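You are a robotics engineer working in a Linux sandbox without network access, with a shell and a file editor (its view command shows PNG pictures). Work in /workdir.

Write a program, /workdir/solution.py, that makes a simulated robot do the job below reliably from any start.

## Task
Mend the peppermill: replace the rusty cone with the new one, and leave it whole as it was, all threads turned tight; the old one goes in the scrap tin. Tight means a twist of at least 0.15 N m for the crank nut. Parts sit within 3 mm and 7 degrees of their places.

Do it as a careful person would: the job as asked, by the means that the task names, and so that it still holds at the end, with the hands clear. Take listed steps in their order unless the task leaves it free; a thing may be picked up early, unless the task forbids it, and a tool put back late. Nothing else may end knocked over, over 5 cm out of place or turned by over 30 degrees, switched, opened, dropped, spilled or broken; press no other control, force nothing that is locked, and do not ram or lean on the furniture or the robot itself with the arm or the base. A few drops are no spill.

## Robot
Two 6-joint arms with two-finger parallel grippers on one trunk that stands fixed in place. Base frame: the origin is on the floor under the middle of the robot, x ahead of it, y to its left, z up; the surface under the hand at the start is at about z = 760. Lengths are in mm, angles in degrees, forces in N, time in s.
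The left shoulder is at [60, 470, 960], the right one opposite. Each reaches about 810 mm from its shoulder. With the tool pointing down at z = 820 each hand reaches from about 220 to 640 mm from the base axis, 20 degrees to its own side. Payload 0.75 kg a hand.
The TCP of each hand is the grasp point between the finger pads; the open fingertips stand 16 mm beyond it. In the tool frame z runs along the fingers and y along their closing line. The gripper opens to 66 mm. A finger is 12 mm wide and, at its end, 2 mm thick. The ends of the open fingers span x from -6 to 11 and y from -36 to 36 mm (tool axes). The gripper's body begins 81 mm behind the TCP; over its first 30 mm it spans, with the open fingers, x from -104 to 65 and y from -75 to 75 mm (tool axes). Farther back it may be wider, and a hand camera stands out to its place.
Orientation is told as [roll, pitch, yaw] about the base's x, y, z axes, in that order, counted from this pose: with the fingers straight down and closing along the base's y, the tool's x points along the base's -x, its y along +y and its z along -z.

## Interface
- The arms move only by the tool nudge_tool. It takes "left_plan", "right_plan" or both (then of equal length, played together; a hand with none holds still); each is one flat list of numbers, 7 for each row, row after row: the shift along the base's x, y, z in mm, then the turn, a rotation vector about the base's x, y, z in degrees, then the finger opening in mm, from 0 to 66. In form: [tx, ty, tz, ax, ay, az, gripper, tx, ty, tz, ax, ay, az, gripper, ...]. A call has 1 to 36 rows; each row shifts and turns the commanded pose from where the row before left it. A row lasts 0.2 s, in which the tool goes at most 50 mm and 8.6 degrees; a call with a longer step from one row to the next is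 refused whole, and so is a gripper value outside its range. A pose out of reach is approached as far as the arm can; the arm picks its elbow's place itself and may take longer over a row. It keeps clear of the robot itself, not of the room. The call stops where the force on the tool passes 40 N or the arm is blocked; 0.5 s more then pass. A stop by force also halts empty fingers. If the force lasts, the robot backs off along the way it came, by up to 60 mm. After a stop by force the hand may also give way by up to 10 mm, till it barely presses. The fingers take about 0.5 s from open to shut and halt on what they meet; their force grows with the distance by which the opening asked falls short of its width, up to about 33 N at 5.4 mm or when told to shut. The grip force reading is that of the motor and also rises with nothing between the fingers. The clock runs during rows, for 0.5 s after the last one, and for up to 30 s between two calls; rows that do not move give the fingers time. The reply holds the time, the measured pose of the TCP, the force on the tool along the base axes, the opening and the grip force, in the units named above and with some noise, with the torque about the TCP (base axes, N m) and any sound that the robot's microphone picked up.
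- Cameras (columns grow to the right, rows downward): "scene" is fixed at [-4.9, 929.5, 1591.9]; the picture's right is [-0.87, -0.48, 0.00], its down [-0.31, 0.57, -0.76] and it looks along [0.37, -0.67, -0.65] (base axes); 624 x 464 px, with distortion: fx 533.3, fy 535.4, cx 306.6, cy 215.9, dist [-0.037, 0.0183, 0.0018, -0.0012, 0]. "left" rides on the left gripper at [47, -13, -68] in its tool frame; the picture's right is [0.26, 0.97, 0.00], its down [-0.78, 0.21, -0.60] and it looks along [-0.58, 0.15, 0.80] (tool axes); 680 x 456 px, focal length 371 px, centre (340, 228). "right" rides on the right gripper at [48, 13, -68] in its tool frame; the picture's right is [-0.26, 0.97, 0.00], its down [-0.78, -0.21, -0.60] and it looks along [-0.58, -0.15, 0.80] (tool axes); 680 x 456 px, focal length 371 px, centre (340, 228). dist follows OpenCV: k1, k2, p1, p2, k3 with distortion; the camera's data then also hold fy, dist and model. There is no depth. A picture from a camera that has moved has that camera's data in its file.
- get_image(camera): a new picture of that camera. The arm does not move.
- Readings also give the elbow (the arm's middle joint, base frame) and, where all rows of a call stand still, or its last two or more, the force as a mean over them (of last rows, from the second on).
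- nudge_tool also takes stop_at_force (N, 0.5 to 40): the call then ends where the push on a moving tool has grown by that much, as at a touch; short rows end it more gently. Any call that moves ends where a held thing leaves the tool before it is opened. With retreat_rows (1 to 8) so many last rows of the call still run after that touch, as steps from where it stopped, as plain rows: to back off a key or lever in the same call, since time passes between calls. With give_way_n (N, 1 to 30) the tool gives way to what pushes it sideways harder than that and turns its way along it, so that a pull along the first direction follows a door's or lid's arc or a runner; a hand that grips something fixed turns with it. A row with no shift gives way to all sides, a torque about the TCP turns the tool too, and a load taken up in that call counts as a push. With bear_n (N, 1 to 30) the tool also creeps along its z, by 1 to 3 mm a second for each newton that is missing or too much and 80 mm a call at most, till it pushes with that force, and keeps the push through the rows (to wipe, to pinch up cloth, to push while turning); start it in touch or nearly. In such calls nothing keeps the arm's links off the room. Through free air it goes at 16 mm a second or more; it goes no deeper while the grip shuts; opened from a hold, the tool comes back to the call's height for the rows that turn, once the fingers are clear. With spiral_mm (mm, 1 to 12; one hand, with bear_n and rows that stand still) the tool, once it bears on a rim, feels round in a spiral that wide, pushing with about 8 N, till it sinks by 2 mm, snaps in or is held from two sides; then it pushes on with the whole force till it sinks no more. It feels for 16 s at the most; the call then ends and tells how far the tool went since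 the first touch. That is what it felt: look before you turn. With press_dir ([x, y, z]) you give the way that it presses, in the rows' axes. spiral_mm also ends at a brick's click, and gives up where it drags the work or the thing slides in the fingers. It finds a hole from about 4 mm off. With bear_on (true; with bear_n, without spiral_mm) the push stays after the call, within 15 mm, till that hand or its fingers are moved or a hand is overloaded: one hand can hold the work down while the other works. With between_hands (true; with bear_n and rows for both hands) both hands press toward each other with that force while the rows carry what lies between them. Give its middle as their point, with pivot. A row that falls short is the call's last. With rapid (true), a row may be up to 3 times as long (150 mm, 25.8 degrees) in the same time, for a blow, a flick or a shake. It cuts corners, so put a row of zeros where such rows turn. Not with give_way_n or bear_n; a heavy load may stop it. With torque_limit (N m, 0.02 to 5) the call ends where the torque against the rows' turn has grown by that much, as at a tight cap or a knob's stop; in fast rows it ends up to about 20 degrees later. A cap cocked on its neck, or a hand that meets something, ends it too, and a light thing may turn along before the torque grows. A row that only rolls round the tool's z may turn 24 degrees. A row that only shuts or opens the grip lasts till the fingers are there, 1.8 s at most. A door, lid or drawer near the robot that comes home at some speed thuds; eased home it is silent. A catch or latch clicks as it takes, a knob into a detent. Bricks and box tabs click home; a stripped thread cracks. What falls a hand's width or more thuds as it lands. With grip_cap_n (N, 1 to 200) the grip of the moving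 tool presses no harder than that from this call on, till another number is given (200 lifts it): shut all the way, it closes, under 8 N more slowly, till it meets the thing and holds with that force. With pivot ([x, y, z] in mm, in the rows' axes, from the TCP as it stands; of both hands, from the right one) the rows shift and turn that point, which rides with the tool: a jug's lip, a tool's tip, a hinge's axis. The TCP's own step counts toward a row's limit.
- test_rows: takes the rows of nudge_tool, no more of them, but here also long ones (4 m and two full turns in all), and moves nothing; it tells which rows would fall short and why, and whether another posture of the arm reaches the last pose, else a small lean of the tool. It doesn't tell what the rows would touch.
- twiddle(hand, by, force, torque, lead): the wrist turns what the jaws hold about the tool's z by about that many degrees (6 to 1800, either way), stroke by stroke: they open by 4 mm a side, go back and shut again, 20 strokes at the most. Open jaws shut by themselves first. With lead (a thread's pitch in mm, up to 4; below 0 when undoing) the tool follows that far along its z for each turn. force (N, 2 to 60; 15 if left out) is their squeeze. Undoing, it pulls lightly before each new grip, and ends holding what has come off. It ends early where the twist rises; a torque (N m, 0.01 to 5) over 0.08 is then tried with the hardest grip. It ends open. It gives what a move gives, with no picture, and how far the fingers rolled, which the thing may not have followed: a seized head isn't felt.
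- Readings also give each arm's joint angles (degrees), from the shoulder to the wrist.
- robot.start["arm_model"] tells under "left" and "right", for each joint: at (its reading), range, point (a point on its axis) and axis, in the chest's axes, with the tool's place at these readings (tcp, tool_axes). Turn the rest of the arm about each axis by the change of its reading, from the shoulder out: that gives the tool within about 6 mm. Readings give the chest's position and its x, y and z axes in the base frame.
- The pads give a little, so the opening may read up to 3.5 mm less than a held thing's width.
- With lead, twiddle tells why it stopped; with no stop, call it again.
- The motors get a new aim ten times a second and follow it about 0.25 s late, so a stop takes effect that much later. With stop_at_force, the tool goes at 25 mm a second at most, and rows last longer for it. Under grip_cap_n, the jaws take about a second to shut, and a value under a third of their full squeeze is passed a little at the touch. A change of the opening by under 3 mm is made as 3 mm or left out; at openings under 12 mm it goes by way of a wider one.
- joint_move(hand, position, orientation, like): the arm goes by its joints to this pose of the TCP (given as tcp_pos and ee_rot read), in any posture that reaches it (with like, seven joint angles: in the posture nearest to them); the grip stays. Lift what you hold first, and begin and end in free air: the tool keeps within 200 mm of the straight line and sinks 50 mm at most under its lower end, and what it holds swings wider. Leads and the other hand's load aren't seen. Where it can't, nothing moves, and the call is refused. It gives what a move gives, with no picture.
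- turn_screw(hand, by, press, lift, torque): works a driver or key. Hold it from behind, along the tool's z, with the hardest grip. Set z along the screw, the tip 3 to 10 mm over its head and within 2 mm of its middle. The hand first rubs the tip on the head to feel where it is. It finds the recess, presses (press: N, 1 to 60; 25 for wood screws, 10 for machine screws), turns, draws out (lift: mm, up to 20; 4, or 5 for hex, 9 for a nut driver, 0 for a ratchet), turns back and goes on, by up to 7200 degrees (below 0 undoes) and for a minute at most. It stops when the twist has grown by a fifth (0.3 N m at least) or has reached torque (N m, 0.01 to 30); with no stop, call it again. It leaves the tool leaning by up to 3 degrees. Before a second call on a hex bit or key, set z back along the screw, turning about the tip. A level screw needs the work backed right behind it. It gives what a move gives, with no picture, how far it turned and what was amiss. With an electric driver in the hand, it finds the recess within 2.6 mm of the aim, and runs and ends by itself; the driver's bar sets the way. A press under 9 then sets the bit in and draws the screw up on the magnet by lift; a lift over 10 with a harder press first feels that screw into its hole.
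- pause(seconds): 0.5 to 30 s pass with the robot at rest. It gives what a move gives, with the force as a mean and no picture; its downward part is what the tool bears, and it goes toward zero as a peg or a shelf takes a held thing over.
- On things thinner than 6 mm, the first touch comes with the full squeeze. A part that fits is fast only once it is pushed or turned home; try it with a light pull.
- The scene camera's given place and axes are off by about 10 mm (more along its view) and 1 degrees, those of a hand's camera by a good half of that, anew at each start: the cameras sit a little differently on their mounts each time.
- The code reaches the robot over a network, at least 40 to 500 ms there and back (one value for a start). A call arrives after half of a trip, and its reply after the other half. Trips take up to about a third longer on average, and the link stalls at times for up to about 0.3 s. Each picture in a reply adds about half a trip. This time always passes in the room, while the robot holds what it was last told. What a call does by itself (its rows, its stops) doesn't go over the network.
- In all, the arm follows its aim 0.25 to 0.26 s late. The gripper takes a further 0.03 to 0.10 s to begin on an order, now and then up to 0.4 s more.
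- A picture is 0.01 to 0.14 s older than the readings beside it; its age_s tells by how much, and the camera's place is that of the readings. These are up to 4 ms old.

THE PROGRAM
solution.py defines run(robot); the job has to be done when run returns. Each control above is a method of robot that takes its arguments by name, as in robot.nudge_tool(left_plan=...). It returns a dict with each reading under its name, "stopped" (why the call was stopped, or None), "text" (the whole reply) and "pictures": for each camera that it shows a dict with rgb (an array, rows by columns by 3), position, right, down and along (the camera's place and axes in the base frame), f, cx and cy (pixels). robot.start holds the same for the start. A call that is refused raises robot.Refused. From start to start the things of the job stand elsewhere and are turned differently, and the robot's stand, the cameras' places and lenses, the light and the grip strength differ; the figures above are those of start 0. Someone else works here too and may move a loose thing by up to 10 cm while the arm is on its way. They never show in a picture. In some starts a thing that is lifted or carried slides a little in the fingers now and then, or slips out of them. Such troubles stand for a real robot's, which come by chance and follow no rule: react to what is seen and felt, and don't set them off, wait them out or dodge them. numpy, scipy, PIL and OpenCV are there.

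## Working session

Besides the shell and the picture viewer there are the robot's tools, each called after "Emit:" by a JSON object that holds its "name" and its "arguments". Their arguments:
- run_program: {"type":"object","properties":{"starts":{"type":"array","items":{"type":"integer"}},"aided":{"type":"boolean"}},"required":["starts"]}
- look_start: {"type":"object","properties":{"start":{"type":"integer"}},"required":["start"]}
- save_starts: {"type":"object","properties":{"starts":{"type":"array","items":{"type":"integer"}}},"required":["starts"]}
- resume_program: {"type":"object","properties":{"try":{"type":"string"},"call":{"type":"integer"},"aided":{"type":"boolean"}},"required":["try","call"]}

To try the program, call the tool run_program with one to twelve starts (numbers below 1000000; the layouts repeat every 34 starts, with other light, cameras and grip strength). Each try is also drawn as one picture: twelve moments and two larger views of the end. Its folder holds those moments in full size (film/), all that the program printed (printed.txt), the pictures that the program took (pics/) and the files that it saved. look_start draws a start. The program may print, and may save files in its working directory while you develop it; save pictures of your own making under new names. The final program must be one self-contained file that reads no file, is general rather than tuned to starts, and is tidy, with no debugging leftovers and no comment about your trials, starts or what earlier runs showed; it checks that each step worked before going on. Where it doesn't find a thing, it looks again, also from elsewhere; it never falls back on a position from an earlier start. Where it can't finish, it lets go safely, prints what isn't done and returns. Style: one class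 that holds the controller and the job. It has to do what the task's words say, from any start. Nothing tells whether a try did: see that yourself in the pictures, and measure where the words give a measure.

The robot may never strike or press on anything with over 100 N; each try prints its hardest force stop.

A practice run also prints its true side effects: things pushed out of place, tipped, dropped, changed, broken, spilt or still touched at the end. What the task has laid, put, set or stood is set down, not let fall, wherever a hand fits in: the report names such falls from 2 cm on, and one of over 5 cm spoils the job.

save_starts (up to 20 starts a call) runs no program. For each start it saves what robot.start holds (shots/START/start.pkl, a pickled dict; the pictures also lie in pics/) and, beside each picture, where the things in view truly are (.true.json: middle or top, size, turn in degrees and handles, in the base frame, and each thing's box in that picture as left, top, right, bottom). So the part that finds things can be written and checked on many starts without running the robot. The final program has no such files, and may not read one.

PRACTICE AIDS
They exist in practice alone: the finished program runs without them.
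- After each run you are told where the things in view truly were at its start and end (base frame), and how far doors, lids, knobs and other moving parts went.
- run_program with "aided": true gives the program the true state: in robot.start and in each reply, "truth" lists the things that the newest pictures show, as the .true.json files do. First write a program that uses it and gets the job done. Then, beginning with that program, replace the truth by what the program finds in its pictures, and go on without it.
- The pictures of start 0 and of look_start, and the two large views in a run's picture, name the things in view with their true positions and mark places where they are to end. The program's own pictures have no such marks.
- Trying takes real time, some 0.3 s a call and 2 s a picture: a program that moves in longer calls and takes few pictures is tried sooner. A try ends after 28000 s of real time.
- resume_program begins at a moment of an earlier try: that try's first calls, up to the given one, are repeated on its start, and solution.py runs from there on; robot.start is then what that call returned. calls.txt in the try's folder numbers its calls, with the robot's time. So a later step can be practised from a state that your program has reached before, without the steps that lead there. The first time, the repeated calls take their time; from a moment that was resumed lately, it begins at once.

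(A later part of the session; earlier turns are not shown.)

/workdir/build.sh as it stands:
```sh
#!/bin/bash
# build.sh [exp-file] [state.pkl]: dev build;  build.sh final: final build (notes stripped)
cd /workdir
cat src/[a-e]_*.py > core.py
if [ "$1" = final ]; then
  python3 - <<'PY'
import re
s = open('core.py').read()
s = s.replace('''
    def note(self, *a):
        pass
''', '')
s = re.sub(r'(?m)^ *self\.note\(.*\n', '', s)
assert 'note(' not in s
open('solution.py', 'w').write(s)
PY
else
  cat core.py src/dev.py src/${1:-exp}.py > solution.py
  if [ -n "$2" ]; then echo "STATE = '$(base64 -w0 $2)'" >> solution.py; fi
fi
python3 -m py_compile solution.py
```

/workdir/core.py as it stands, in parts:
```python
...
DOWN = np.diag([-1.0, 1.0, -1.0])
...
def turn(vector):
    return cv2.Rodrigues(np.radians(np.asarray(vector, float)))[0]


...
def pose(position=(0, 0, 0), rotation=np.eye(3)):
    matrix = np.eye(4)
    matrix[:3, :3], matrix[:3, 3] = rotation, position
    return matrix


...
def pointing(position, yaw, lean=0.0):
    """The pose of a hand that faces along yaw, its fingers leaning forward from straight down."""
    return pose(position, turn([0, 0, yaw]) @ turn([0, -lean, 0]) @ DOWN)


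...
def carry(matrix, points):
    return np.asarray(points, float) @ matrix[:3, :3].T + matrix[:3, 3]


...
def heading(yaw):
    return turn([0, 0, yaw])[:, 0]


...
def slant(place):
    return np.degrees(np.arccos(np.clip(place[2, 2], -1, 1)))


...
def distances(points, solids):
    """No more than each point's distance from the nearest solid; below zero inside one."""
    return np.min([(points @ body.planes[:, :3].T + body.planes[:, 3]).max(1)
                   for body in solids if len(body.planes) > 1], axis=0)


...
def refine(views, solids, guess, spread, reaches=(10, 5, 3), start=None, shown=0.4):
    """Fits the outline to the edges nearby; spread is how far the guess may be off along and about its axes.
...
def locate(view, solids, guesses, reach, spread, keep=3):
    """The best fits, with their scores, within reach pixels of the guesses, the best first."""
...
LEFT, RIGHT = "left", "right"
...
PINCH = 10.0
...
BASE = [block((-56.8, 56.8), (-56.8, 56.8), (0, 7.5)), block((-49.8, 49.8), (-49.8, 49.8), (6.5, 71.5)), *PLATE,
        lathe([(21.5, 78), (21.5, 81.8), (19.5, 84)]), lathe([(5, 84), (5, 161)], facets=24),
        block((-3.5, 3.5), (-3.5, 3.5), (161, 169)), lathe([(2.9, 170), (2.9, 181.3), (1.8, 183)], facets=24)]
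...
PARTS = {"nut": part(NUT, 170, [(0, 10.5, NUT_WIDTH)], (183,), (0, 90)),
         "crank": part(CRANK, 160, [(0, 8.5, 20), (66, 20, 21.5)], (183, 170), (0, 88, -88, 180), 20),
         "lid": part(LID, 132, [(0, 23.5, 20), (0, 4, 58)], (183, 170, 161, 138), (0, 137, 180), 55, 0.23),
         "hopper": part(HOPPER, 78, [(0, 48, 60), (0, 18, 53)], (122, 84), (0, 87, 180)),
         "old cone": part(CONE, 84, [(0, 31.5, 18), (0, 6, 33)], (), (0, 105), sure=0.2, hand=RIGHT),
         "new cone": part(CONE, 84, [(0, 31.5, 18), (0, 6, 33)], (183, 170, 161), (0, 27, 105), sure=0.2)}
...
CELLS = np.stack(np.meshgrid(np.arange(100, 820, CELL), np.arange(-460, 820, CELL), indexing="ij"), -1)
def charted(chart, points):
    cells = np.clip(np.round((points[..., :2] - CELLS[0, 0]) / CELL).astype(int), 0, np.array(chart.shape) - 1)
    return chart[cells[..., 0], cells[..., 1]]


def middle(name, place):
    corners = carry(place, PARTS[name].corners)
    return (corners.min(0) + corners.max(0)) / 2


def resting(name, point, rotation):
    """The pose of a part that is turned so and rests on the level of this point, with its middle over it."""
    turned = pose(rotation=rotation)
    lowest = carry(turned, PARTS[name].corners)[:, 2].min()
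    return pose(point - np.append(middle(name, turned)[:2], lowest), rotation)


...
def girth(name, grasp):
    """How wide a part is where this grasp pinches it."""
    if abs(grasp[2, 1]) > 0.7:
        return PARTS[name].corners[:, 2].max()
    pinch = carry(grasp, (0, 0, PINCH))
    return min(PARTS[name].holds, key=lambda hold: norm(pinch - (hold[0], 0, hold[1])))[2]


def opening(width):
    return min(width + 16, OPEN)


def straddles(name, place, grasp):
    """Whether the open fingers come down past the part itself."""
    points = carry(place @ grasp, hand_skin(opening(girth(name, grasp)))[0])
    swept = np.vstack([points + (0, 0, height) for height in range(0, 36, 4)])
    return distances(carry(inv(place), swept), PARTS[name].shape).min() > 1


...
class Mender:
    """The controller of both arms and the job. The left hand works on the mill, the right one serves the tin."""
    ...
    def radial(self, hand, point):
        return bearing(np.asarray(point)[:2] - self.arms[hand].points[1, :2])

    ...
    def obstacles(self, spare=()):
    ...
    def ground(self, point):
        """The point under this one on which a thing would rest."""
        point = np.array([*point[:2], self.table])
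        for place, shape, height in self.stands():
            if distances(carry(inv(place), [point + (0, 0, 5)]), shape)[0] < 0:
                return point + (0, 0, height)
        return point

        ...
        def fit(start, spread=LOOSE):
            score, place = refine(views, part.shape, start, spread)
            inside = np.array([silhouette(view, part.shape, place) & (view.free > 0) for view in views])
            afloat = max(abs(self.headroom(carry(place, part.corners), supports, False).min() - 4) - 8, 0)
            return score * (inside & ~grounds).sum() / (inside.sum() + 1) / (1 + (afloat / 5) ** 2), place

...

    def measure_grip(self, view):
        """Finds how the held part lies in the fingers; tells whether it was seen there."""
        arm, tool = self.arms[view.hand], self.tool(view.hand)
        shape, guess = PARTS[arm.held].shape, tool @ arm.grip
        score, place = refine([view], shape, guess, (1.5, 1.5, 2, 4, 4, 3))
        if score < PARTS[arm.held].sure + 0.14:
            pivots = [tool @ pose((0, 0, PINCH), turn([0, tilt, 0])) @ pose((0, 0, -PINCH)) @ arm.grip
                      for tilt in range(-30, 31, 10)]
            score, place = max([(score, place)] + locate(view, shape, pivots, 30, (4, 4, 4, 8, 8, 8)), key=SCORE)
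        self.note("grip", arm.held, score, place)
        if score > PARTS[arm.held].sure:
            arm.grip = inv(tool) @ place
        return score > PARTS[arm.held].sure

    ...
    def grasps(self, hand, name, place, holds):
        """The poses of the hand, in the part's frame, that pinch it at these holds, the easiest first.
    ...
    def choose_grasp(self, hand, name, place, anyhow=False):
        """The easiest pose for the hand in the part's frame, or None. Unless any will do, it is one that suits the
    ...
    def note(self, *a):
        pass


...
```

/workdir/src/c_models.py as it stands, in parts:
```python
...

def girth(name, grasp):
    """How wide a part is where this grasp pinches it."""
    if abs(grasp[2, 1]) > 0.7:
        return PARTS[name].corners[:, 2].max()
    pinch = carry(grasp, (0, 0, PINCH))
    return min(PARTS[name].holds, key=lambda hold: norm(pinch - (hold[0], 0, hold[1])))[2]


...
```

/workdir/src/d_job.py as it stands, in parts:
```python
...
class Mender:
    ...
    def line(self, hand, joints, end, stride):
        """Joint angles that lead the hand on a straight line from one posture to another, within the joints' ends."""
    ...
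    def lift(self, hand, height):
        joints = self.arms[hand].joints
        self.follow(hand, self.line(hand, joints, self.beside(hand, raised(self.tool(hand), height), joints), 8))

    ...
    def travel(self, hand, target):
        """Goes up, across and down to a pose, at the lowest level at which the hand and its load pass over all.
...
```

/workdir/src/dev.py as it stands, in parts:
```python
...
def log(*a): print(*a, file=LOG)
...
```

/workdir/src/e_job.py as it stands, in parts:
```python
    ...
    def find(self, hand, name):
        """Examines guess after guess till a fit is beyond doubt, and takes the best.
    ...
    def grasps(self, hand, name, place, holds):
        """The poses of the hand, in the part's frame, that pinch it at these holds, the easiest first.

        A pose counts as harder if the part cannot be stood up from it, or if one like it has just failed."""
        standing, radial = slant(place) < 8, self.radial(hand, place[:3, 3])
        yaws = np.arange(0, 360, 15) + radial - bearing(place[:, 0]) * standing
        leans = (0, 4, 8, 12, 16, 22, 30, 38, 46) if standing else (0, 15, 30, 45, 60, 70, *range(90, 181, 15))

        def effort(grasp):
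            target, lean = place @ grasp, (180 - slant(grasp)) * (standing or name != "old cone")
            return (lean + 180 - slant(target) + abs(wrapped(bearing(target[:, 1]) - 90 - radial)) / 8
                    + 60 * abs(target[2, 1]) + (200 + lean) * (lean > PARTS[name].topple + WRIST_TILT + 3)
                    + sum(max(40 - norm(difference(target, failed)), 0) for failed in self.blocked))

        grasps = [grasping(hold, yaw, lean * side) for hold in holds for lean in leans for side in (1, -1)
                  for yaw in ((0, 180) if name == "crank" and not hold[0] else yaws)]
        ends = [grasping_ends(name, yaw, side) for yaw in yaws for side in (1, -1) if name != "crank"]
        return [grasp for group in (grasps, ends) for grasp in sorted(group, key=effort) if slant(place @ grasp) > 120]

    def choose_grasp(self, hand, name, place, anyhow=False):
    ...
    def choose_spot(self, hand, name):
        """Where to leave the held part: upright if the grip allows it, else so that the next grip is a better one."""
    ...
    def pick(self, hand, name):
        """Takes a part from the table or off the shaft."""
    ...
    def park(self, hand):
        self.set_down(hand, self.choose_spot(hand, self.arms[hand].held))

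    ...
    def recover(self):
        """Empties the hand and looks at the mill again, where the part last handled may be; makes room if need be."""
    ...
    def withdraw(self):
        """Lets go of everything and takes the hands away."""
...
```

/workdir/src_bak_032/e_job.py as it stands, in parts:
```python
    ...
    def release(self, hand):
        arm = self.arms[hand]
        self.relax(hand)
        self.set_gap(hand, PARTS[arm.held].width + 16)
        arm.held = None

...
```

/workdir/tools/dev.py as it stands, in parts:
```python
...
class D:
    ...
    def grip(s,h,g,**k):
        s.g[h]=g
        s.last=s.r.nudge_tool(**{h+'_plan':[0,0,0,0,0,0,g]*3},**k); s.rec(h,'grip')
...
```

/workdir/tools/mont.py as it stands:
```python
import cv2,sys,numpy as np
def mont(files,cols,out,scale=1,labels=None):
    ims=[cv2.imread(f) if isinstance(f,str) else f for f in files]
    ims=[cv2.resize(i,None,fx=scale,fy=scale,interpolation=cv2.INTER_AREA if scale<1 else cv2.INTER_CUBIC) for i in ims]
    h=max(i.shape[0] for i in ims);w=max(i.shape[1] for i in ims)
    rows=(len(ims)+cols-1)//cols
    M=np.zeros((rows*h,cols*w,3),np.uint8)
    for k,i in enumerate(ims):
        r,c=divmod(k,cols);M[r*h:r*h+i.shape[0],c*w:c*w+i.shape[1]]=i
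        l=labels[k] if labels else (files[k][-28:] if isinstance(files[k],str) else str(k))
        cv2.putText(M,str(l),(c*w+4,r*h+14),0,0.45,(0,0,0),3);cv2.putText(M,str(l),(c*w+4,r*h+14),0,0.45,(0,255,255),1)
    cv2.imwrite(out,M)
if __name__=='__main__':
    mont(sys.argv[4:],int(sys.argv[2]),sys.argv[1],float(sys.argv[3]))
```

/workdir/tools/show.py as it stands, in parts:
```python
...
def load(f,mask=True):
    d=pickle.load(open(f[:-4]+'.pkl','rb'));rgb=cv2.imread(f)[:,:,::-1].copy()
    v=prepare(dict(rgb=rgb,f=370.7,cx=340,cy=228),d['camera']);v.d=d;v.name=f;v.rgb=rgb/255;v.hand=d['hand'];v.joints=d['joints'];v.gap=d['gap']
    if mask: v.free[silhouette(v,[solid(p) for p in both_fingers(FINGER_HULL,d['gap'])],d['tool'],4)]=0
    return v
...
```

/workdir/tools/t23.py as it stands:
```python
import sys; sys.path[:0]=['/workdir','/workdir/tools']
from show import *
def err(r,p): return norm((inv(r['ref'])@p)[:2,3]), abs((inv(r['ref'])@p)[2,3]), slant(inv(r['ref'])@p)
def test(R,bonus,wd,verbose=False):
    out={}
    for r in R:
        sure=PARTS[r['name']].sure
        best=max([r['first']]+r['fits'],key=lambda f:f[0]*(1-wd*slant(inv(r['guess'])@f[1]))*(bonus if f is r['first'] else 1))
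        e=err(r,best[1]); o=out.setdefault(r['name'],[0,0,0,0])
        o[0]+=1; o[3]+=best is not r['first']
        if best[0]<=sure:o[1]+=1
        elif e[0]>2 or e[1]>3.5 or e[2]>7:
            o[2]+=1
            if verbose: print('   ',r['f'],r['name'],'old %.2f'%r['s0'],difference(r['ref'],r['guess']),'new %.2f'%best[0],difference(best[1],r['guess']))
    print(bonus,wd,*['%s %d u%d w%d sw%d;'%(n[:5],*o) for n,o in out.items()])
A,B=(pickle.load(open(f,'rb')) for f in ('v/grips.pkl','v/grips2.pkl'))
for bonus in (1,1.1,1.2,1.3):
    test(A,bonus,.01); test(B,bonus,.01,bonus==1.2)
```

```bash
cd /workdir; sed -i 's|f\[0\]\*(1-wd\*slant(inv(r\[.guess.\])@f\[1\]))|f[0]/(1+(slant(inv(r["guess"])@f[1])/wd)**2)|; /^for bonus/,$d' tools/t23.py; cat >> tools/t23.py <<'E'
for bonus in (1.05,1.1):
  for wd in (35,45,55):
    test(A,bonus,wd); test(B,bonus,wd,(bonus,wd)==(1.1,45))
E
python3 tools/t23.py
```

```text
1.05 35 nut 70 u0 w0 sw61; crank 70 u0 w0 sw57; lid 70 u0 w0 sw53; hoppe 70 u0 w0 sw65; old c 70 u0 w0 sw57; new c 62 u0 w0 sw51;
1.05 35 crank 39 u0 w1 sw18; hoppe 39 u0 w0 sw4; new c 26 u0 w0 sw3; nut 130 u0 w4 sw12; lid 30 u0 w0 sw1; old c 22 u0 w0 sw7;
1.05 45 nut 70 u0 w0 sw61; crank 70 u0 w0 sw57; lid 70 u0 w0 sw53; hoppe 70 u0 w0 sw65; old c 70 u0 w0 sw57; new c 62 u0 w0 sw51;
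1.05 45 crank 39 u0 w0 sw19; hoppe 39 u0 w0 sw4; new c 26 u0 w0 sw3; nut 130 u0 w4 sw12; lid 30 u0 w0 sw1; old c 22 u0 w0 sw7;
1.05 55 nut 70 u0 w0 sw61; crank 70 u0 w0 sw57; lid 70 u0 w0 sw53; hoppe 70 u0 w0 sw65; old c 70 u0 w0 sw57; new c 62 u0 w0 sw51;
1.05 55 crank 39 u0 w0 sw19; hoppe 39 u0 w0 sw4; new c 26 u0 w0 sw3; nut 130 u0 w5 sw12; lid 30 u0 w0 sw1; old c 22 u0 w0 sw7;
1.1 35 nut 70 u0 w0 sw56; crank 70 u0 w0 sw55; lid 70 u0 w0 sw53; hoppe 70 u0 w0 sw65; old c 70 u0 w0 sw56; new c 62 u0 w1 sw47;
1.1 35 crank 39 u0 w1 sw16; hoppe 39 u0 w0 sw4; new c 26 u0 w0 sw3; nut 130 u0 w3 sw6; lid 30 u0 w0 sw1; old c 22 u0 w0 sw6;
1.1 45 nut 70 u0 w0 sw56; crank 70 u0 w0 sw55; lid 70 u0 w0 sw53; hoppe 70 u0 w0 sw65; old c 70 u0 w0 sw56; new c 62 u0 w1 sw47;
    runs/044_start112/v484.png crank old 0.34 [-1.15  1.85 -4.85  2.57 -3.39 -1.59] new 0.32 [-0.68  0.13 -0.01 -0.07  0.26 -0.64]
    runs/047_start177/v477.png nut old 0.64 [  1.27  -0.39   7.69  -2.49 -26.3    2.07] new 0.60 [ 4.01 -0.59 -0.39 -0.54 -0.15  0.64]
    runs/047_start177/v536.png nut old 0.45 [ 1.12 -0.03 -0.05  0.02 -0.33 -0.06] new 0.73 [  3.97  -0.78  -6.01  -4.93 -13.2    2.2 ]
    runs/047_start177/v548.png nut old 0.44 [-0.41 -0.05  0.07 -0.99  0.59 -0.19] new 0.62 [ 1.46 -0.31 -7.01 -3.33 -7.24  0.52]
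1.1 45 crank 39 u0 w1 sw16; hoppe 39 u0 w0 sw4; new c 26 u0 w0 sw3; nut 130 u0 w3 sw6; lid 30 u0 w0 sw1; old c 22 u0 w0 sw6;
1.1 55 nut 70 u0 w0 sw56; crank 70 u0 w0 sw55; lid 70 u0 w0 sw53; hoppe 70 u0 w0 sw65; old c 70 u0 w0 sw56; new c 62 u0 w1 sw47;
1.1 55 crank 39 u0 w1 sw16; hoppe 39 u0 w0 sw4; new c 26 u0 w0 sw3; nut 130 u0 w3 sw6; lid 30 u0 w0 sw1; old c 22 u0 w0 sw6;
```

```bash
cd /workdir; cp -r src src_bak_047; python3 - <<'E'
p='src/e_job.py'; s=open(p).read()
old=s[s.index('    def measure_grip(self, view):'):s.index('        self.note("grip"')]
new='''    def measure_grip(self, view):
        """Finds how the held part lies in the fingers, where it may slide and pivot; tells whether it was seen.

        A round part has much the same outline from several sides, so a fit counts less the more it has moved."""
        arm, tool = self.arms[view.hand], self.tool(view.hand)
        shape, guess = PARTS[arm.held].shape, tool @ arm.grip
        pivots = [tool @ pose((0, 0, PINCH), turn([0, tilt, 0])) @ pose((0, 0, -PINCH)) @ arm.grip
                  for tilt in range(-30, 31, 10)]
        fits = [(0.92 * score, place) for score, place in locate(view, shape, pivots, 30, (4, 4, 4, 8, 8, 8), 7)]
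        fits.append(refine([view], shape, guess, (1.5, 1.5, 2, 4, 4, 3)))
        score, place = max(fits, key=lambda fit: fit[0] / (1 + (slant(inv(guess) @ fit[1]) / 45) ** 2))
'''
s=s.replace(old,new); open(p,'w').write(s)
E
cat src/a_geometry.py | sed -n 1,113p; cat > tools/t25.py <<'E'
import sys, pickle, glob, time; sys.path.insert(0,'/workdir')
from core import *
np.set_printoptions(suppress=True,precision=1,linewidth=160)
def st(p):
    m = Mender.__new__(Mender); m.__dict__.update(pickle.load(open(p,'rb'))[0]); return m
m=st('runs/047_start177/state_597.pkl')
name='nut'; place=m.places[name]
for hand in (LEFT,):
  for swing in (0,15,-15,30,-30,45,-45):
    gs=m.grasps(hand,name,place,PARTS[name].holds)
    c=middle(name,place); sw=pose(c,turn([0,0,swing]))@pose(-c)
    gs=[inv(place)@sw@place@g for g in gs]
    out=[]
    for boldness in range(4):
        solids=m.obstacles([name]+["board","tin"]*(boldness>1))
        out.append(sum(m.fits(hand,place@g,opening(girth(name,g)),solids,35,not boldness,1 if boldness<3 else .15) and straddles(name,place,g) for g in gs))
    print(swing,out)
E
./build.sh; python3 tools/t25.py
```

```text
"""Mends the peppermill: takes it apart, swaps the rusty cone for the new one, and rebuilds it."""

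from itertools import islice, product
from operator import itemgetter
from types import SimpleNamespace

import cv2
import numpy as np
from numpy.linalg import inv, norm
from scipy import ndimage
from scipy.optimize import least_squares
from scipy.spatial import ConvexHull
from scipy.spatial.transform import Rotation


# Poses are 4 x 4 matrices; lengths are in mm and angles in degrees.

DOWN = np.diag([-1.0, 1.0, -1.0])
JOINTS = [0, 1, 3, 4, 5, 6]


def turn(vector):
    return cv2.Rodrigues(np.radians(np.asarray(vector, float)))[0]


def angles(rotation):
    return Rotation.from_matrix(rotation).as_rotvec(degrees=True)


def pose(position=(0, 0, 0), rotation=np.eye(3)):
    matrix = np.eye(4)
    matrix[:3, :3], matrix[:3, 3] = rotation, position
    return matrix


def upright(position, yaw=0.0):
    return pose(position, turn([0, 0, yaw]))


def pointing(position, yaw, lean=0.0):
    """The pose of a hand that faces along yaw, its fingers leaning forward from straight down."""
    return pose(position, turn([0, 0, yaw]) @ turn([0, -lean, 0]) @ DOWN)


def told_pose(position, orientation):
    """The pose that the robot tells as a position with roll, pitch and yaw."""
    return pose(position, Rotation.from_euler("xyz", orientation, degrees=True).as_matrix() @ DOWN)


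def raised(place, height):
    return pose((0, 0, height)) @ place


def shifted(place, step):
    return place @ pose(step[:3], turn(step[3:]))


def carry(matrix, points):
    return np.asarray(points, float) @ matrix[:3, :3].T + matrix[:3, 3]


def difference(to, start):
    """The shift and the turn, in the outer frame's axes, that lead from one pose to another."""
    return np.append(to[:3, 3] - start[:3, 3], angles(to[:3, :3] @ start[:3, :3].T))


def advanced(place, step):
    return pose(place[:3, 3] + step[:3], turn(step[3:]) @ place[:3, :3])


def bearing(vector):
    return np.degrees(np.arctan2(vector[1], vector[0]))


def heading(yaw):
    return turn([0, 0, yaw])[:, 0]


def wrapped(angle, period=360):
    return (angle + period / 2) % period - period / 2


def slant(place):
    return np.degrees(np.arccos(np.clip(place[2, 2], -1, 1)))


def rigid(axes):
    return Rotation.from_matrix(np.transpose(axes)).as_matrix()


def kinematics(arm, joints):
    """The tool's pose at these joint angles, and its Jacobian."""
    frame, axes, points = np.eye(4), [], []
    for axis, point, change in zip(arm.axes, arm.points, joints - arm.rest):
        axes.append(frame[:3, :3] @ axis)
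        points.append(carry(frame, point))
        rotation = turn(axis * change)
        frame = frame @ pose(point - rotation @ point, rotation)
    tool = frame @ arm.tool
    return tool, np.vstack([np.radians(np.cross(axes, tool[:3, 3] - np.array(points))).T, np.transpose(axes)])


def solve_joints(arm, target, joints):
    for _ in range(30):
        tool, jacobian = kinematics(arm, joints)
        error = difference(target, tool)
        if np.abs(error).max() < 0.005:
            break
        step = np.linalg.solve(jacobian.T @ jacobian + 1e-4 * np.eye(6), jacobian.T @ error)
        joints = joints + step * min(1, 15 / np.abs(step).max())
    return joints


0 [0, 0, 0, 0]
15 [0, 0, 0, 0]
-15 [0, 0, 0, 0]
30 [0, 0, 0, 0]
-30 [0, 0, 0, 0]
45 [0, 0, 0, 0]
-45 [0, 0, 0, 0]
```

```bash
cd /workdir; python3 - <<'E'
import sys,pickle; sys.path[:0]=['.','tools']
from core import *
from mont import mont
m = Mender.__new__(Mender); m.__dict__.update(pickle.load(open('runs/047_start177/state_597.pkl','rb'))[0])
im=np.zeros((*m.room.shape,3),np.uint8); im[m.room>0]=(90,160,90); 
w=np.clip(m.walls/270*255,0,255).astype(np.uint8); im[m.walls>0]=np.dstack([0*w,w,255+0*w])[m.walls>0]
im=cv2.resize(im,None,fx=4,fy=4,interpolation=cv2.INTER_NEAREST)
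def px(p): i,j=(p[:2]-CELLS[0,0]); return int(j),int(i)
cv2.polylines(im,[np.array([px(p) for p in carry(m.mill,[(57,57,0),(57,-57,0),(-57,-57,0),(-57,57,0)])])],True,(255,255,255))
cv2.line(im,px(m.mill[:3,3]),px(carry(m.mill,(82,0,0))),(255,255,255),3)
cv2.circle(im,px(middle('nut',m.places['nut'])),12,(0,255,255),2)
im=im[::-1,::-1][:,300:980].copy()[100:556]
for x in range(500,700,20): print(x, charted(m.walls,np.array([x,100,0.])).round(),end='; ')
R='runs/047_start177/'
mont([im,cv2.imread(R+'v595.png'),cv2.imread(R+'v597.png'),cv2.imread(R+'v586.png')],2,'v/m.png',1)
E
sed -n 420,537p src/d_job.py | grep -n "def \|\"\"\"" | head -30
```

```text
500 0.0; 520 0.0; 540 0.0; 560 0.0; 580 29.0; 600 66.0; 620 105.0; 640 145.0; 660 185.0; 680 225.0; 13:    def face_crank(self, views):
14:        """Turns the mill's frame by the quarter turns that bring its x along the crank."""
20:    def part_on_mill(self, name):
23:    def mill_shape(self, without=()):
27:    def known(self, spare=None):
28:        """The trunk, the mill and the loose parts, where they are thought to be."""
33:    def holders(self):
34:        """The board and the tin, as far as they have been found."""
38:    def cells(self, height):
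41:    def tally(self, views, test, height=0):
42:        """For each cell, whether the point this high over it is seen, and in what share of the views it passes."""
51:    def spot(self, views, shape, height, chroma, yaws, without=()):
52:        """The best fit, with its score, of a large thing of warm colour that stands amid the bare table."""
67:    def spot_mill(self, views):
73:    def spot_tin(self, views):
77:    def spot_board(self, views):
82:    def chart(self, views):
83:        """Charts the table: the room round each cell, and how high the large things at its back may rise."""
95:    def survey(self):
96:        """Calibrates both arms, charts the table and finds the things on it."""
```

View /workdir/v/m.png

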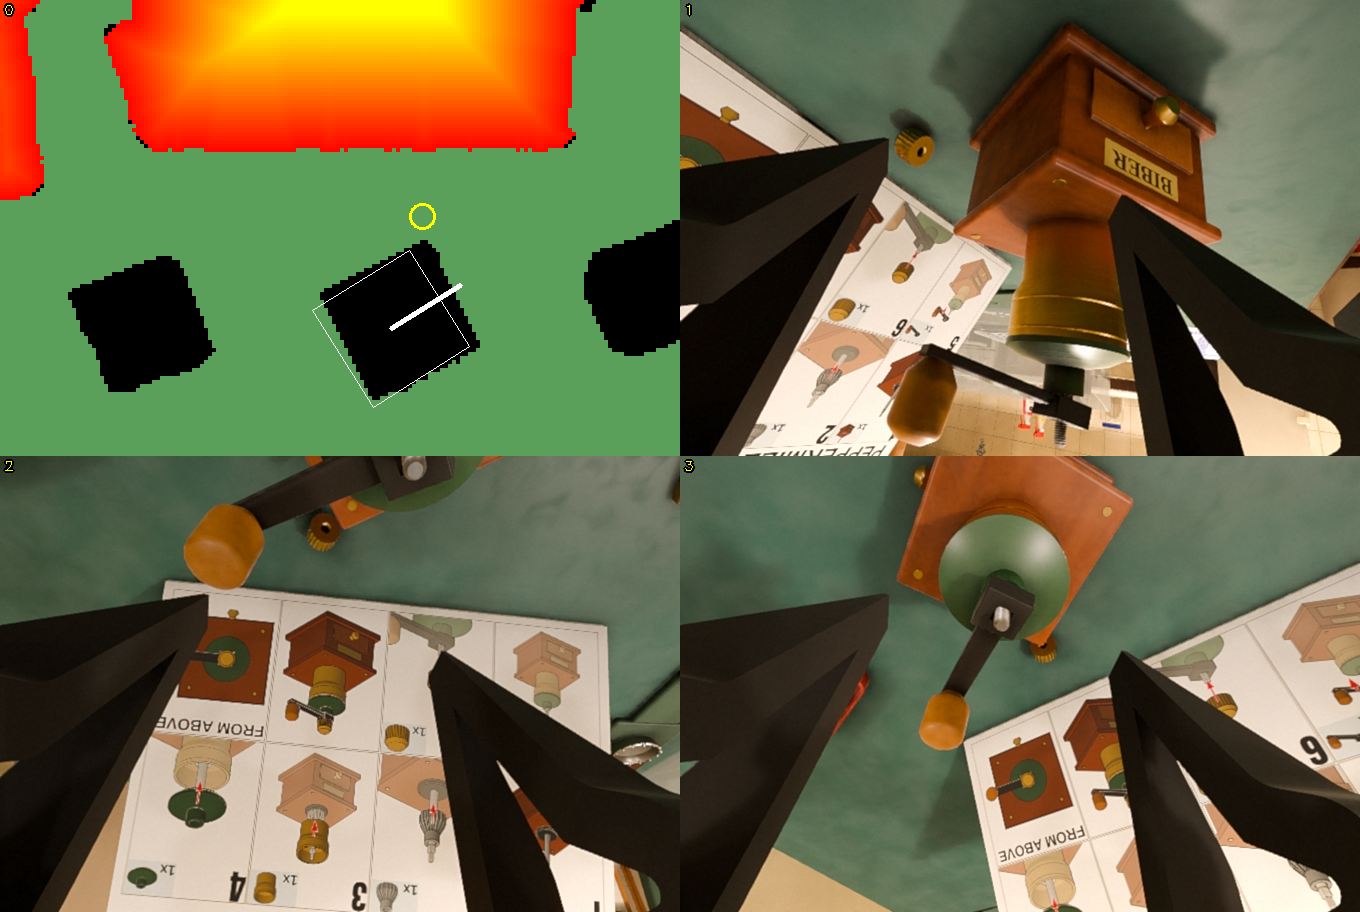

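```bash
cd /workdir; cat > tools/t25.py <<'E'
import sys, pickle, glob, time; sys.path.insert(0,'/workdir')
from core import *
from multiprocessing import Pool
np.set_printoptions(suppress=True,precision=1,linewidth=160)
def st(p):
    m = Mender.__new__(Mender); m.__dict__.update(pickle.load(open(p,'rb'))[0]); return m
def ball(m,hand,name,place):
    c=middle(name,place); radial=m.radial(hand,c)
    for lean,way,swing in product((0,8,16,24,32),range(0,360,45),range(0,360,15)):
        if lean==0 and way: continue
        t=pose(c,turn(heading(radial+way-90)*lean)@turn([0,0,radial+swing])@DOWN)@pose((0,0,-PINCH))
        yield inv(place)@t
def feas(m,hand,name,place,gs):
    solids=m.obstacles([name,"board","tin"])
    for g in gs:
        if m.fits(hand,place@g,44,solids,35,False,.15): return place@g
def one(a):
    k,f=a; m=st(f); rng=np.random.default_rng(k); name='nut'
    m.places={}
    while True:
        p=m.mill[:3,3]+heading(rng.uniform(0,360))*rng.uniform(70,170)
        if distances(carry(inv(m.mill),[p+(0,0,4)]),BASE)[0]>13 and charted(m.walls,p+(12,0,0))==0 and p[0]>200: break
    place=resting(name,m.ground(p),turn([0,0,rng.uniform(0,360)])@turn([rng.choice([90,122]),0,0])); m.places[name]=place
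    a=any(m.choose_grasp(h,name,place,True) is not None for h in (LEFT,RIGHT))
    b=a or any(feas(m,h,name,place,ball(m,h,name,place)) is not None for h in (LEFT,RIGHT))
    return a,b,carry(inv(m.mill),p),p-m.mill[:3,3]
if __name__=='__main__':
    m=st('runs/047_start177/state_597.pkl'); t=feas(m,LEFT,'nut',m.places['nut'],ball(m,LEFT,'nut',m.places['nut'])); print(t)
    fs=[sorted(glob.glob(r+'/state_*.pkl'), key=lambda s:int(s.split('_')[-1][:-4]))[-2] for r in sorted(glob.glob('runs/04[347]_*'))]
    with Pool(2) as p: R=p.map(one,list(enumerate(fs*5)),4)
    print(len(R),sum(r[0] for r in R),sum(r[1] for r in R))
    for r in R:
        if not r[0]: print(r[1],r[2][:2],r[3][:2])
E
time OMP_NUM_THREADS=1 OPENBLAS_NUM_THREADS=1 python3 tools/t25.py
```

```text
None
140 2 119
True [ 70.9 -66.1] [-63.2 -73.5]
True [  52.8 -156.4] [-164.6  -12.2]
True [-82.4 -56.3] [-7.3 99.6]
True [-40.8  84.3] [80.4 48. ]
False [ 19.9 119.5] [113.5 -42.4]
True [150.4  10.2] [  51.1 -141.9]
True [   8. -104.] [-101.3  -24.8]
True [134.  -86.9] [-112.9 -113. ]
True [-137.1  -98.3] [-78.5 149.4]
False [94.1 29.6] [ 67.7 -71.8]
False [-20.4  88.4] [ 87.3 -24.8]
True [-113.4   39.1] [82.9 86.7]
True [-159.8  -39.8] [ -0.9 164.7]
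True [146.8  51.5] [ 102.7 -116.8]
True [75.8 74.2] [ 51.7 -92.7]
True [151.2 -10.7] [ -53.4 -141.9]
True [  25.5 -110.2] [-103.2  -46.2]
True [45.8 72.9] [ 48.4 -71.2]
True [  -7.4 -141.5] [-114.3   83.8]
True [ -18.4 -161.5] [-142.7   78. ]
True [-111.5   32.4] [-21.8 114. ]
True [128.7  22.1] [  25.4 -128.1]
True [-43.1 -78.9] [-60.  67.]
True [ 95.5 -94.3] [ -46.3 -125.9]
True [-90.1 -64.1] [-53.4  96.8]
True [-106.8    0.8] [ 22.3 104.5]
True [-22.6 -90.7] [-93.3   4.9]
True [ 64.  -78.6] [-32.7 -96. ]
True [130.8  89.4] [  94.6 -127.1]
True [ 35.1 -89.9] [-95.8 -11.6]
True [-102.3  -47.8] [ 10.1 112.5]
True [ 98.5 -63.6] [ -54.7 -103.7]
True [-118.5   46.2] [ 68.  107.5]
True [ -74.9 -102.3] [-119.   44.]
True [ 21.6 155.7] [157.2   4. ]
True [-83.8 -80. ] [-60.8  98.6]
True [-105.    32.2] [46.4 99.6]
True [100.6 -91.7] [ -38.7 -130.6]
True [ 38.2 -86.9] [-94.6   8.5]
True [  53. -112.] [-123.9   -1.3]
True [138.5  15.7] [ -17.6 -138.2]
True [ 91.4 114.9] [140.7 -41.7]
True [104.2  46.1] [  17.1 -112.6]
False [ 70.5 -23.7] [-42.8 -60.8]
True [-52.3  80.3] [68.8 66.7]
True [ 94.1 -79. ] [-110.1  -54.5]
False [ 1.  77.7] [ 64.4 -43.4]
True [137.3  47.9] [  -7.5 -145.2]
True [-119.7  -49.7] [-98.6  84. ]
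True [-100.3  -81.7] [-84.2  98.1]
True [128.7  83.4] [  35.7 -149.1]
False [71.4 71. ] [ 94.2 -35.6]
True [ 95.  -84.9] [-95.2 -84.7]
False [-38.2 136.6] [141.5   9.9]
True [-113.8   43.5] [ 21. 120.]
True [156.9  -6.6] [  77.6 -136.6]
False [ 70.4 -13.6] [-10.7 -70.9]
True [115.3 -18.8] [ -47. -107.]
True [ -98.5 -123.5] [-57.2 147.2]
True [  68.2 -136.5] [-130.   -79.9]
True [-86.4 145.3] [159.2  57. ]
True [-128.9  -71. ] [-103.7  104.5]
True [  72.4 -125.4] [-111.9  -91.8]
True [  93.7 -140.9] [-157.3  -62.4]
True [ 26.3 119.5] [114.7 -42.5]
True [ 18.6 120.4] [116.5  35.7]
False [ -3.4 139.2] [123.6 -64.2]
True [ -8.9 -82.2] [-71.   42.4]
True [  21.7 -153.3] [-154.1   15.2]
True [  14.8 -121.8] [-107.4  -59.4]
True [ -66.2 -126.1] [-104.2   97. ]
True [-116.9  -37.5] [ -2.6 122.7]
True [-77.6  24.8] [ 9.5 80.9]
True [ 35.9 -93.7] [-100.2    4.6]
True [ 10.1 121.7] [ 96.2 -75.2]
True [-84.3 -13.3] [19.5 83.1]
True [167.4 -19.8] [  58.4 -158.1]
True [122.6  24.9] [  28.  -121.9]
True [ -27.3 -159.2] [-141.    78.8]
True [-10.1  81.9] [70.4 43.1]
False [71.8  2.1] [ -6.1 -71.6]
True [-19.1 -89.1] [-83.5  36.7]
False [ 31.9 152.2] [155.5  -2.3]
True [-73.7  10.5] [-30.2  68.1]
True [158.2 -24.3] [ -18. -159.]
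True [   2.2 -117.8] [-114.6   27.2]
True [ 83.1 -27.4] [-65.5 -58.1]
True [  51.8 -139. ] [-133.9  -63.8]
True [-139.8   11.6] [ 38.1 135. ]
True [  28.9 -144.1] [-130.6  -67.4]
True [-113.6  -78.7] [-96.1  99.3]
True [-147.2  -65.2] [-33.2 157.6]
True [-74.3 -71.8] [-60.9  83.5]
True [ 64.2 106.5] [123.8 -11.3]
True [-134.8  -63.2] [  9.7 148.6]
True [ 102.9 -124.3] [-155.9  -41.5]
True [142.6  15.5] [ -18.7 -142.2]
True [ 73.9 -85.8] [ -51.9 -100.7]
True [ 13.7 154.5] [145.5 -53.8]
True [  40.6 -119.8] [-126.4   -4.8]
True [122.2  43.4] [  66.  -111.6]
False [ -6.1 105.8] [ 99.3 -36.8]
True [-128.6   -1.9] [ 68.9 108.6]
True [-155.9    6.3] [ 64.6 142. ]
True [138.7  11.8] [  73.5 -118.2]
True [ 126.3 -112.5] [-109.3 -129.1]
False [-16.9  72.1] [73.6 -8.2]
True [  57.1 -103. ] [-70.1 -94.6]
False [94.7 93.7] [  82.3 -104.8]
True [  70.9 -136.9] [-148.4  -41.8]
False [71.3 98.1] [109.9 -51.3]
True [-98.5 118.9] [114.9 103.2]
True [-120.2   52.2] [ 80.5 103.4]
True [78.  31.8] [-11.7 -83.4]
True [120.7 -49.2] [ -38.5 -124.6]
True [-150.9   45.9] [ 73.9 139.3]
False [75.  41.7] [ 60.7 -60.7]
False [ 92.3 135.3] [148.5 -69.1]
True [  9.4 142.9] [137.8 -38.9]
True [-134.   -19.6] [ -0.9 135.4]
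True [ 37.3 -92.5] [-67.  -73.9]
False [49.  72.6] [ 39.9 -77.9]
False [75.4  0.4] [-31.1 -68.7]
True [133.1  66. ] [  32.6 -145. ]
True [115.5  30.2] [ 71.2 -95.8]
True [-49.2 156.6] [164.1   6.4]
True [-57.3  70.6] [84.  34.8]
True [ 84.7 -81.1] [-63.3 -98.6]
True [-28.9 -88.8] [-69.8  62.1]
True [ 22.  -74.6] [-74.5  22.5]
True [125.6 -33.9] [ -78.8 -103.5]
True [-61.9 137.1] [ 94.  117.5]
True [ 21.9 119.2] [119.7 -18.8]
False [-17.1 119.2] [118.1 -23.7]
True [-12.1 -97.3] [-93.6 -29.3]
True [-80.2  71.1] [79.7 71.6]
False [61.9 75.3] [ 61.3 -75.8]
True [  39.3 -143.3] [-133.1  -65.9]
real	0m17.530s
user	0m33.662s
sys	0m0.104s
```

```bash
cd /workdir; sed -i "s/    m.places={}/    m.places={}; m.fitted.pop('nut',None)/; s/        if not r\[0\]: print(r\[1\],r\[2\]\[:2\],r\[3\]\[:2\])/        if not r[0]: print('BALL' if r[1] else 'none',r[3][:2].round(),end='; ')/" tools/t25.py; time OMP_NUM_THREADS=1 OPENBLAS_NUM_THREADS=1 python3 tools/t25.py
```

```text
None
140 94 121
none [113. -42.]; none [ 68. -72.]; none [ 87. -25.]; BALL [ 103. -117.]; BALL [ 48. -71.]; BALL [-60.  67.]; BALL [-33. -96.]; BALL [  95. -127.]; BALL [-96. -12.]; BALL [157.   4.]; BALL [141. -42.]; none [-43. -61.]; BALL [69. 67.]; none [ 64. -43.]; none [ 94. -36.]; none [142.  10.]; BALL [  78. -137.]; none [-11. -71.]; BALL [159.  57.]; BALL [115. -43.]; none [124. -64.]; BALL [-71.  42.]; BALL [ 9. 81.]; BALL [ 96. -75.]; BALL [  58. -158.]; BALL [  28. -122.]; BALL [70. 43.]; none [155.  -2.]; BALL [-30.  68.]; BALL [  66. -112.]; none [ 99. -37.]; none [74. -8.]; none [  82. -105.]; none [110. -51.]; BALL [-12. -83.]; none [ 61. -61.]; none [148. -69.]; BALL [138. -39.]; none [ 40. -78.]; BALL [ 71. -96.]; BALL [-70.  62.]; BALL [-74.  23.]; BALL [120. -19.]; none [118. -24.]; BALL [80.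 72.]; none [ 61. -76.]; 
real	0m32.463s
user	1m1.503s
sys	0m0.251s
```

```bash
cd /workdir; grep -h "Setback" runs/0{3[2-9],4[0-7]}_*/printed.txt | grep -v "cannot get at the nut" | sed 's/[0-9.]\+/N/g' | sort | uniq -c | sort -rn | head -40; grep -l "nut has slipped" runs/*/printed.txt; cat src/exp_drop.py src/exp2.py
```

```text
     83 Setback: injected dropN
     42 Setback: the crank was not foundN
     35 Setback: the hopper was not foundN
     26 Setback: the new cone was not foundN
     26 Setback: stopped in row N (left hand): the held thing left the tool; the commanded pose is now the measured oneN
     23 Setback: the hand cannot get at the new coneN
     22 Setback: a pose was out of reachN
     15 Setback: the tin was not foundN
     14 Setback: there is no room for the old coneN
     13 Setback: the fingers met something on their way to the crankN
     10 Setback: the mill is not where it wasN
      7 Setback: the new cone is not where it wasN
      6 Setback: the hand cannot get at the crankN
      5 Setback: the old cone is not where it wasN
      5 Setback: the lid is not where it wasN
      4 Setback: the hopper is not where it wasN
      3 Setback: the nut is not where it wasN
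      3 Setback: the hand cannot reach into the tinN
      3 Setback: stopped in row N (right hand): the held thing left the tool; the commanded pose is now the measured oneN
      2 Setback: the crank lies askew in the fingersN
      1 Setback: the old cone has slipped out of the fingersN
      1 Setback: the nut is not on its seatN
      1 Setback: the new cone is not on its seatN
      1 Setback: the new cone does not go down the shaftN
      1 Setback: the lid was not foundN
      1 Setback: the hand cannot get at the old coneN
      1 Setback: the crank is not where it wasN
      1 Setback: the crank is not on its seatN
      1 Setback: stopped in row N (left hand): the force on the tool passed its limit at N N (the readings are from after the stop); the commanded pose is now the measured oneN
      1 Setback: something is in the way of the old coneN
def exp(m, L):
    import zlib
    rng = np.random.default_rng(zlib.crc32(np.asarray(m.robot.start['pictures']['scene']['rgb']).tobytes()))
    follow, pick = m.follow, m.pick
    plan = SimpleNamespace(left=None, drops=0)
    def p(hand, name):
        shaft = name in m.fitted
        plan.left = (rng.uniform(8, 40) if shaft else rng.uniform(5, 20)) if rng.uniform() < (0.12 if shaft else 0.4) and plan.drops < 4 else None
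        pick(hand, name)
    def f(hand, path, touching=False):
        A = m.arms[hand]
        if A.held and plan.left is not None and A.gap == 0:
            if plan.left < len(path) + 2:
                k = min(int(plan.left), len(path) - 1); plan.left = None; plan.drops += 1
                follow(hand, path[:k + 1], True)
                log('#%d' % m.robot.n, 'INJECTED DROP', A.held, 'at', (m.tool(hand) @ A.grip)[:3, 3] - m.mill[:3, 3])
                m.set_gap(hand, min(A.width + 8, 66)); m.set_gap(hand, 0); m.anchor(hand)
                raise Trouble('injected drop')
            plan.left -= len(path) + 2
        follow(hand, path, touching)
    m.follow, m.pick = f, p
    m.mend(); m.truth(*m.robot.T); m.save('end')
def exp(m, L):
    import os
    m.setbacks = 0
    if 'new cone' in m.fitted and 'crank' in m.places and m.handled == 'crank' and m.fitted.get('lid') is not None and m.robot.n == 469: m.fitted.pop('lid')
    m.survey = m.recover
    stop = m.next_step
    def nxt():
        s = stop()
        return None if m.handled in m.fitted and m.handled != 'lid' else s
    m.next_step = nxt
    m.mend(); m.truth(*m.robot.T); m.save('end')
```

```bash
cd /workdir; sed -i "s/product((0,8,16,24,32),range(0,360,45),range(0,360,15))/product((0,10,20,30,40,50),range(0,360,30),range(0,360,15))/" tools/t25.py; time OMP_NUM_THREADS=1 OPENBLAS_NUM_THREADS=1 python3 tools/t25.py; python3 - <<'E'
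import glob,re
for f in sorted(glob.glob('runs/0[34]*/log.txt')):
    L=open(f).read().split('\n')
    for k,l in enumerate(L):
        if 'TROUBLE' in l and ('left the tool' in l or 'slipped' in l):
            prev=[x for x in L[:k] if re.match(r'#\d+ (closed|grip|aimed|lowered)',x)]
            c=[x for x in prev if ' closed ' in x][-1]
            print(f[5:-8],re.match(r'#\d+ closed (.*?) 0',c)[1],'+%d'%(int(l.split()[0][1:])-int(c.split()[0][1:])),end='; ')
E
```

```text
None
140 94 123
none [113. -42.]; BALL [ 68. -72.]; none [ 87. -25.]; BALL [ 103. -117.]; BALL [ 48. -71.]; BALL [-60.  67.]; BALL [-33. -96.]; BALL [  95. -127.]; BALL [-96. -12.]; BALL [157.   4.]; none [141. -42.]; none [-43. -61.]; BALL [69. 67.]; none [ 64. -43.]; none [ 94. -36.]; none [142.  10.]; BALL [  78. -137.]; none [-11. -71.]; BALL [159.  57.]; BALL [115. -43.]; none [124. -64.]; BALL [-71.  42.]; BALL [ 9. 81.]; BALL [ 96. -75.]; BALL [  58. -158.]; BALL [  28. -122.]; BALL [70. 43.]; BALL [155.  -2.]; BALL [-30.  68.]; BALL [  66. -112.]; none [ 99. -37.]; none [74. -8.]; BALL [  82. -105.]; none [110. -51.]; BALL [-12. -83.]; BALL [ 61. -61.]; none [148. -69.]; BALL [138. -39.]; none [ 40. -78.]; BALL [ 71. -96.]; BALL [-70.  62.]; none [-74.  23.]; BALL [120. -19.]; none [118. -24.]; BALL [80. 72.]; none [ 61. -76.]; 032_start10 new cone +4; 035_start18 new cone +4; 035_start18 lid +2; 037_start27 nut +4; 037_start28 new cone +4; 037_start30 hopper +6; 038_start22 crank +6; 038_start22 old cone +4; 038_start31 hopper +4; 038_start33 nut +6; 039_start39 nut +2; 039_start63 crank +2; 040_start35 old cone +4; 040_start66 lid +4; 043_start109 hopper +4; 044_start111 hopper +4; 044_start111 hopper +4; 044_start112 crank +4; 044_start117 hopper +4; 044_start117 old cone +4; 044_start117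 nut +231; 044_start119 crank +4; 044_start121 new cone +6; 
real	0m46.727s
user	1m29.926s
sys	0m0.307s
```

```bash
cd /workdir; python3 - <<'E'
p='src/e_job.py'; s=open(p).read()
old='''        return [grasp for group in (grasps, ends) for grasp in sorted(group, key=effort) if slant(place @ grasp) > 120]
'''
new='''        rough = grasping_round(name, place) if name == "nut" and not standing else []
        return [grasp for group in (grasps, ends, rough) for grasp in sorted(group, key=effort)
                if slant(place @ grasp) > 120]
'''
assert old in s
open(p,'w').write(s.replace(old,new))
p='src/c_models.py'; s=open(p).read()
old='''def girth(name, grasp):'''
new='''def grasping_round(name, place):
    """The hand's poses, in the part's frame, that pinch it from any side as if it were a ball."""
    leans = [np.zeros(3)] + [heading(way) * lean for lean in (10, 20, 30) for way in range(0, 360, 45)]
    return [inv(place) @ pose(middle(name, place), turn(lean)) @ pointing((0, 0, PINCH), yaw)
            for lean in leans for yaw in range(0, 360, 15)]


def girth(name, grasp):'''
open(p,'w').write(s.replace(old,new))
E
cat > src/exp3.py <<'E'
def exp(m, L):
    rng = np.random.default_rng(5)
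    grasps = m.grasps
    force = SimpleNamespace(on=False)
    def g(hand, name, place, holds):
        out = grasps(hand, name, place, holds)
        if force.on and slant(place) > 60:
            out = [x for x in grasping_round(name, place) if 0.25 < abs(x[2, 1]) and slant(place @ x) > 155]
            out = [out[k] for k in rng.permutation(len(out))]
        return out
    m.grasps = g
    m.setbacks = 0
    for round_ in range(5):
        try:
            m.pick(LEFT, 'nut')
            spot = m.choose_spot(LEFT, 'nut')
            t = pointing(spot[:3, 3] + (0, 0, 60), m.radial(LEFT, spot[:3, 3]) + rng.uniform(-30, 30), -45)
            m.travel(LEFT, t)
            m.release(LEFT); m.places['nut'] = spot; m.lift(LEFT, 40)
            m.find(LEFT, 'nut'); log('ROUND', round_, 'tilt', slant(m.places['nut']))
        except Trouble as t: log('prep trouble', t); m.recover()
        force.on = True
        for k in range(6):
            try:
                m.find(LEFT, 'nut')
                if slant(m.places['nut']) < 8: log('UPRIGHT after', k); break
                m.pick(LEFT, 'nut'); log('   closing line to axis', m.arms[LEFT].grip[1, 2].round(2), 'lean', round(180 - slant(m.arms[LEFT].grip)))
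                force.on = False
                m.park(LEFT)
            except Trouble as t: log('TROUBLE', t); m.recover()
        force.on = False
    m.withdraw()
E
./build.sh exp3 runs/047_start177/state_219.pkl; OMP_NUM_THREADS=1 python3 tools/t25.py | head -2
```

```text
None
140 115 123
```

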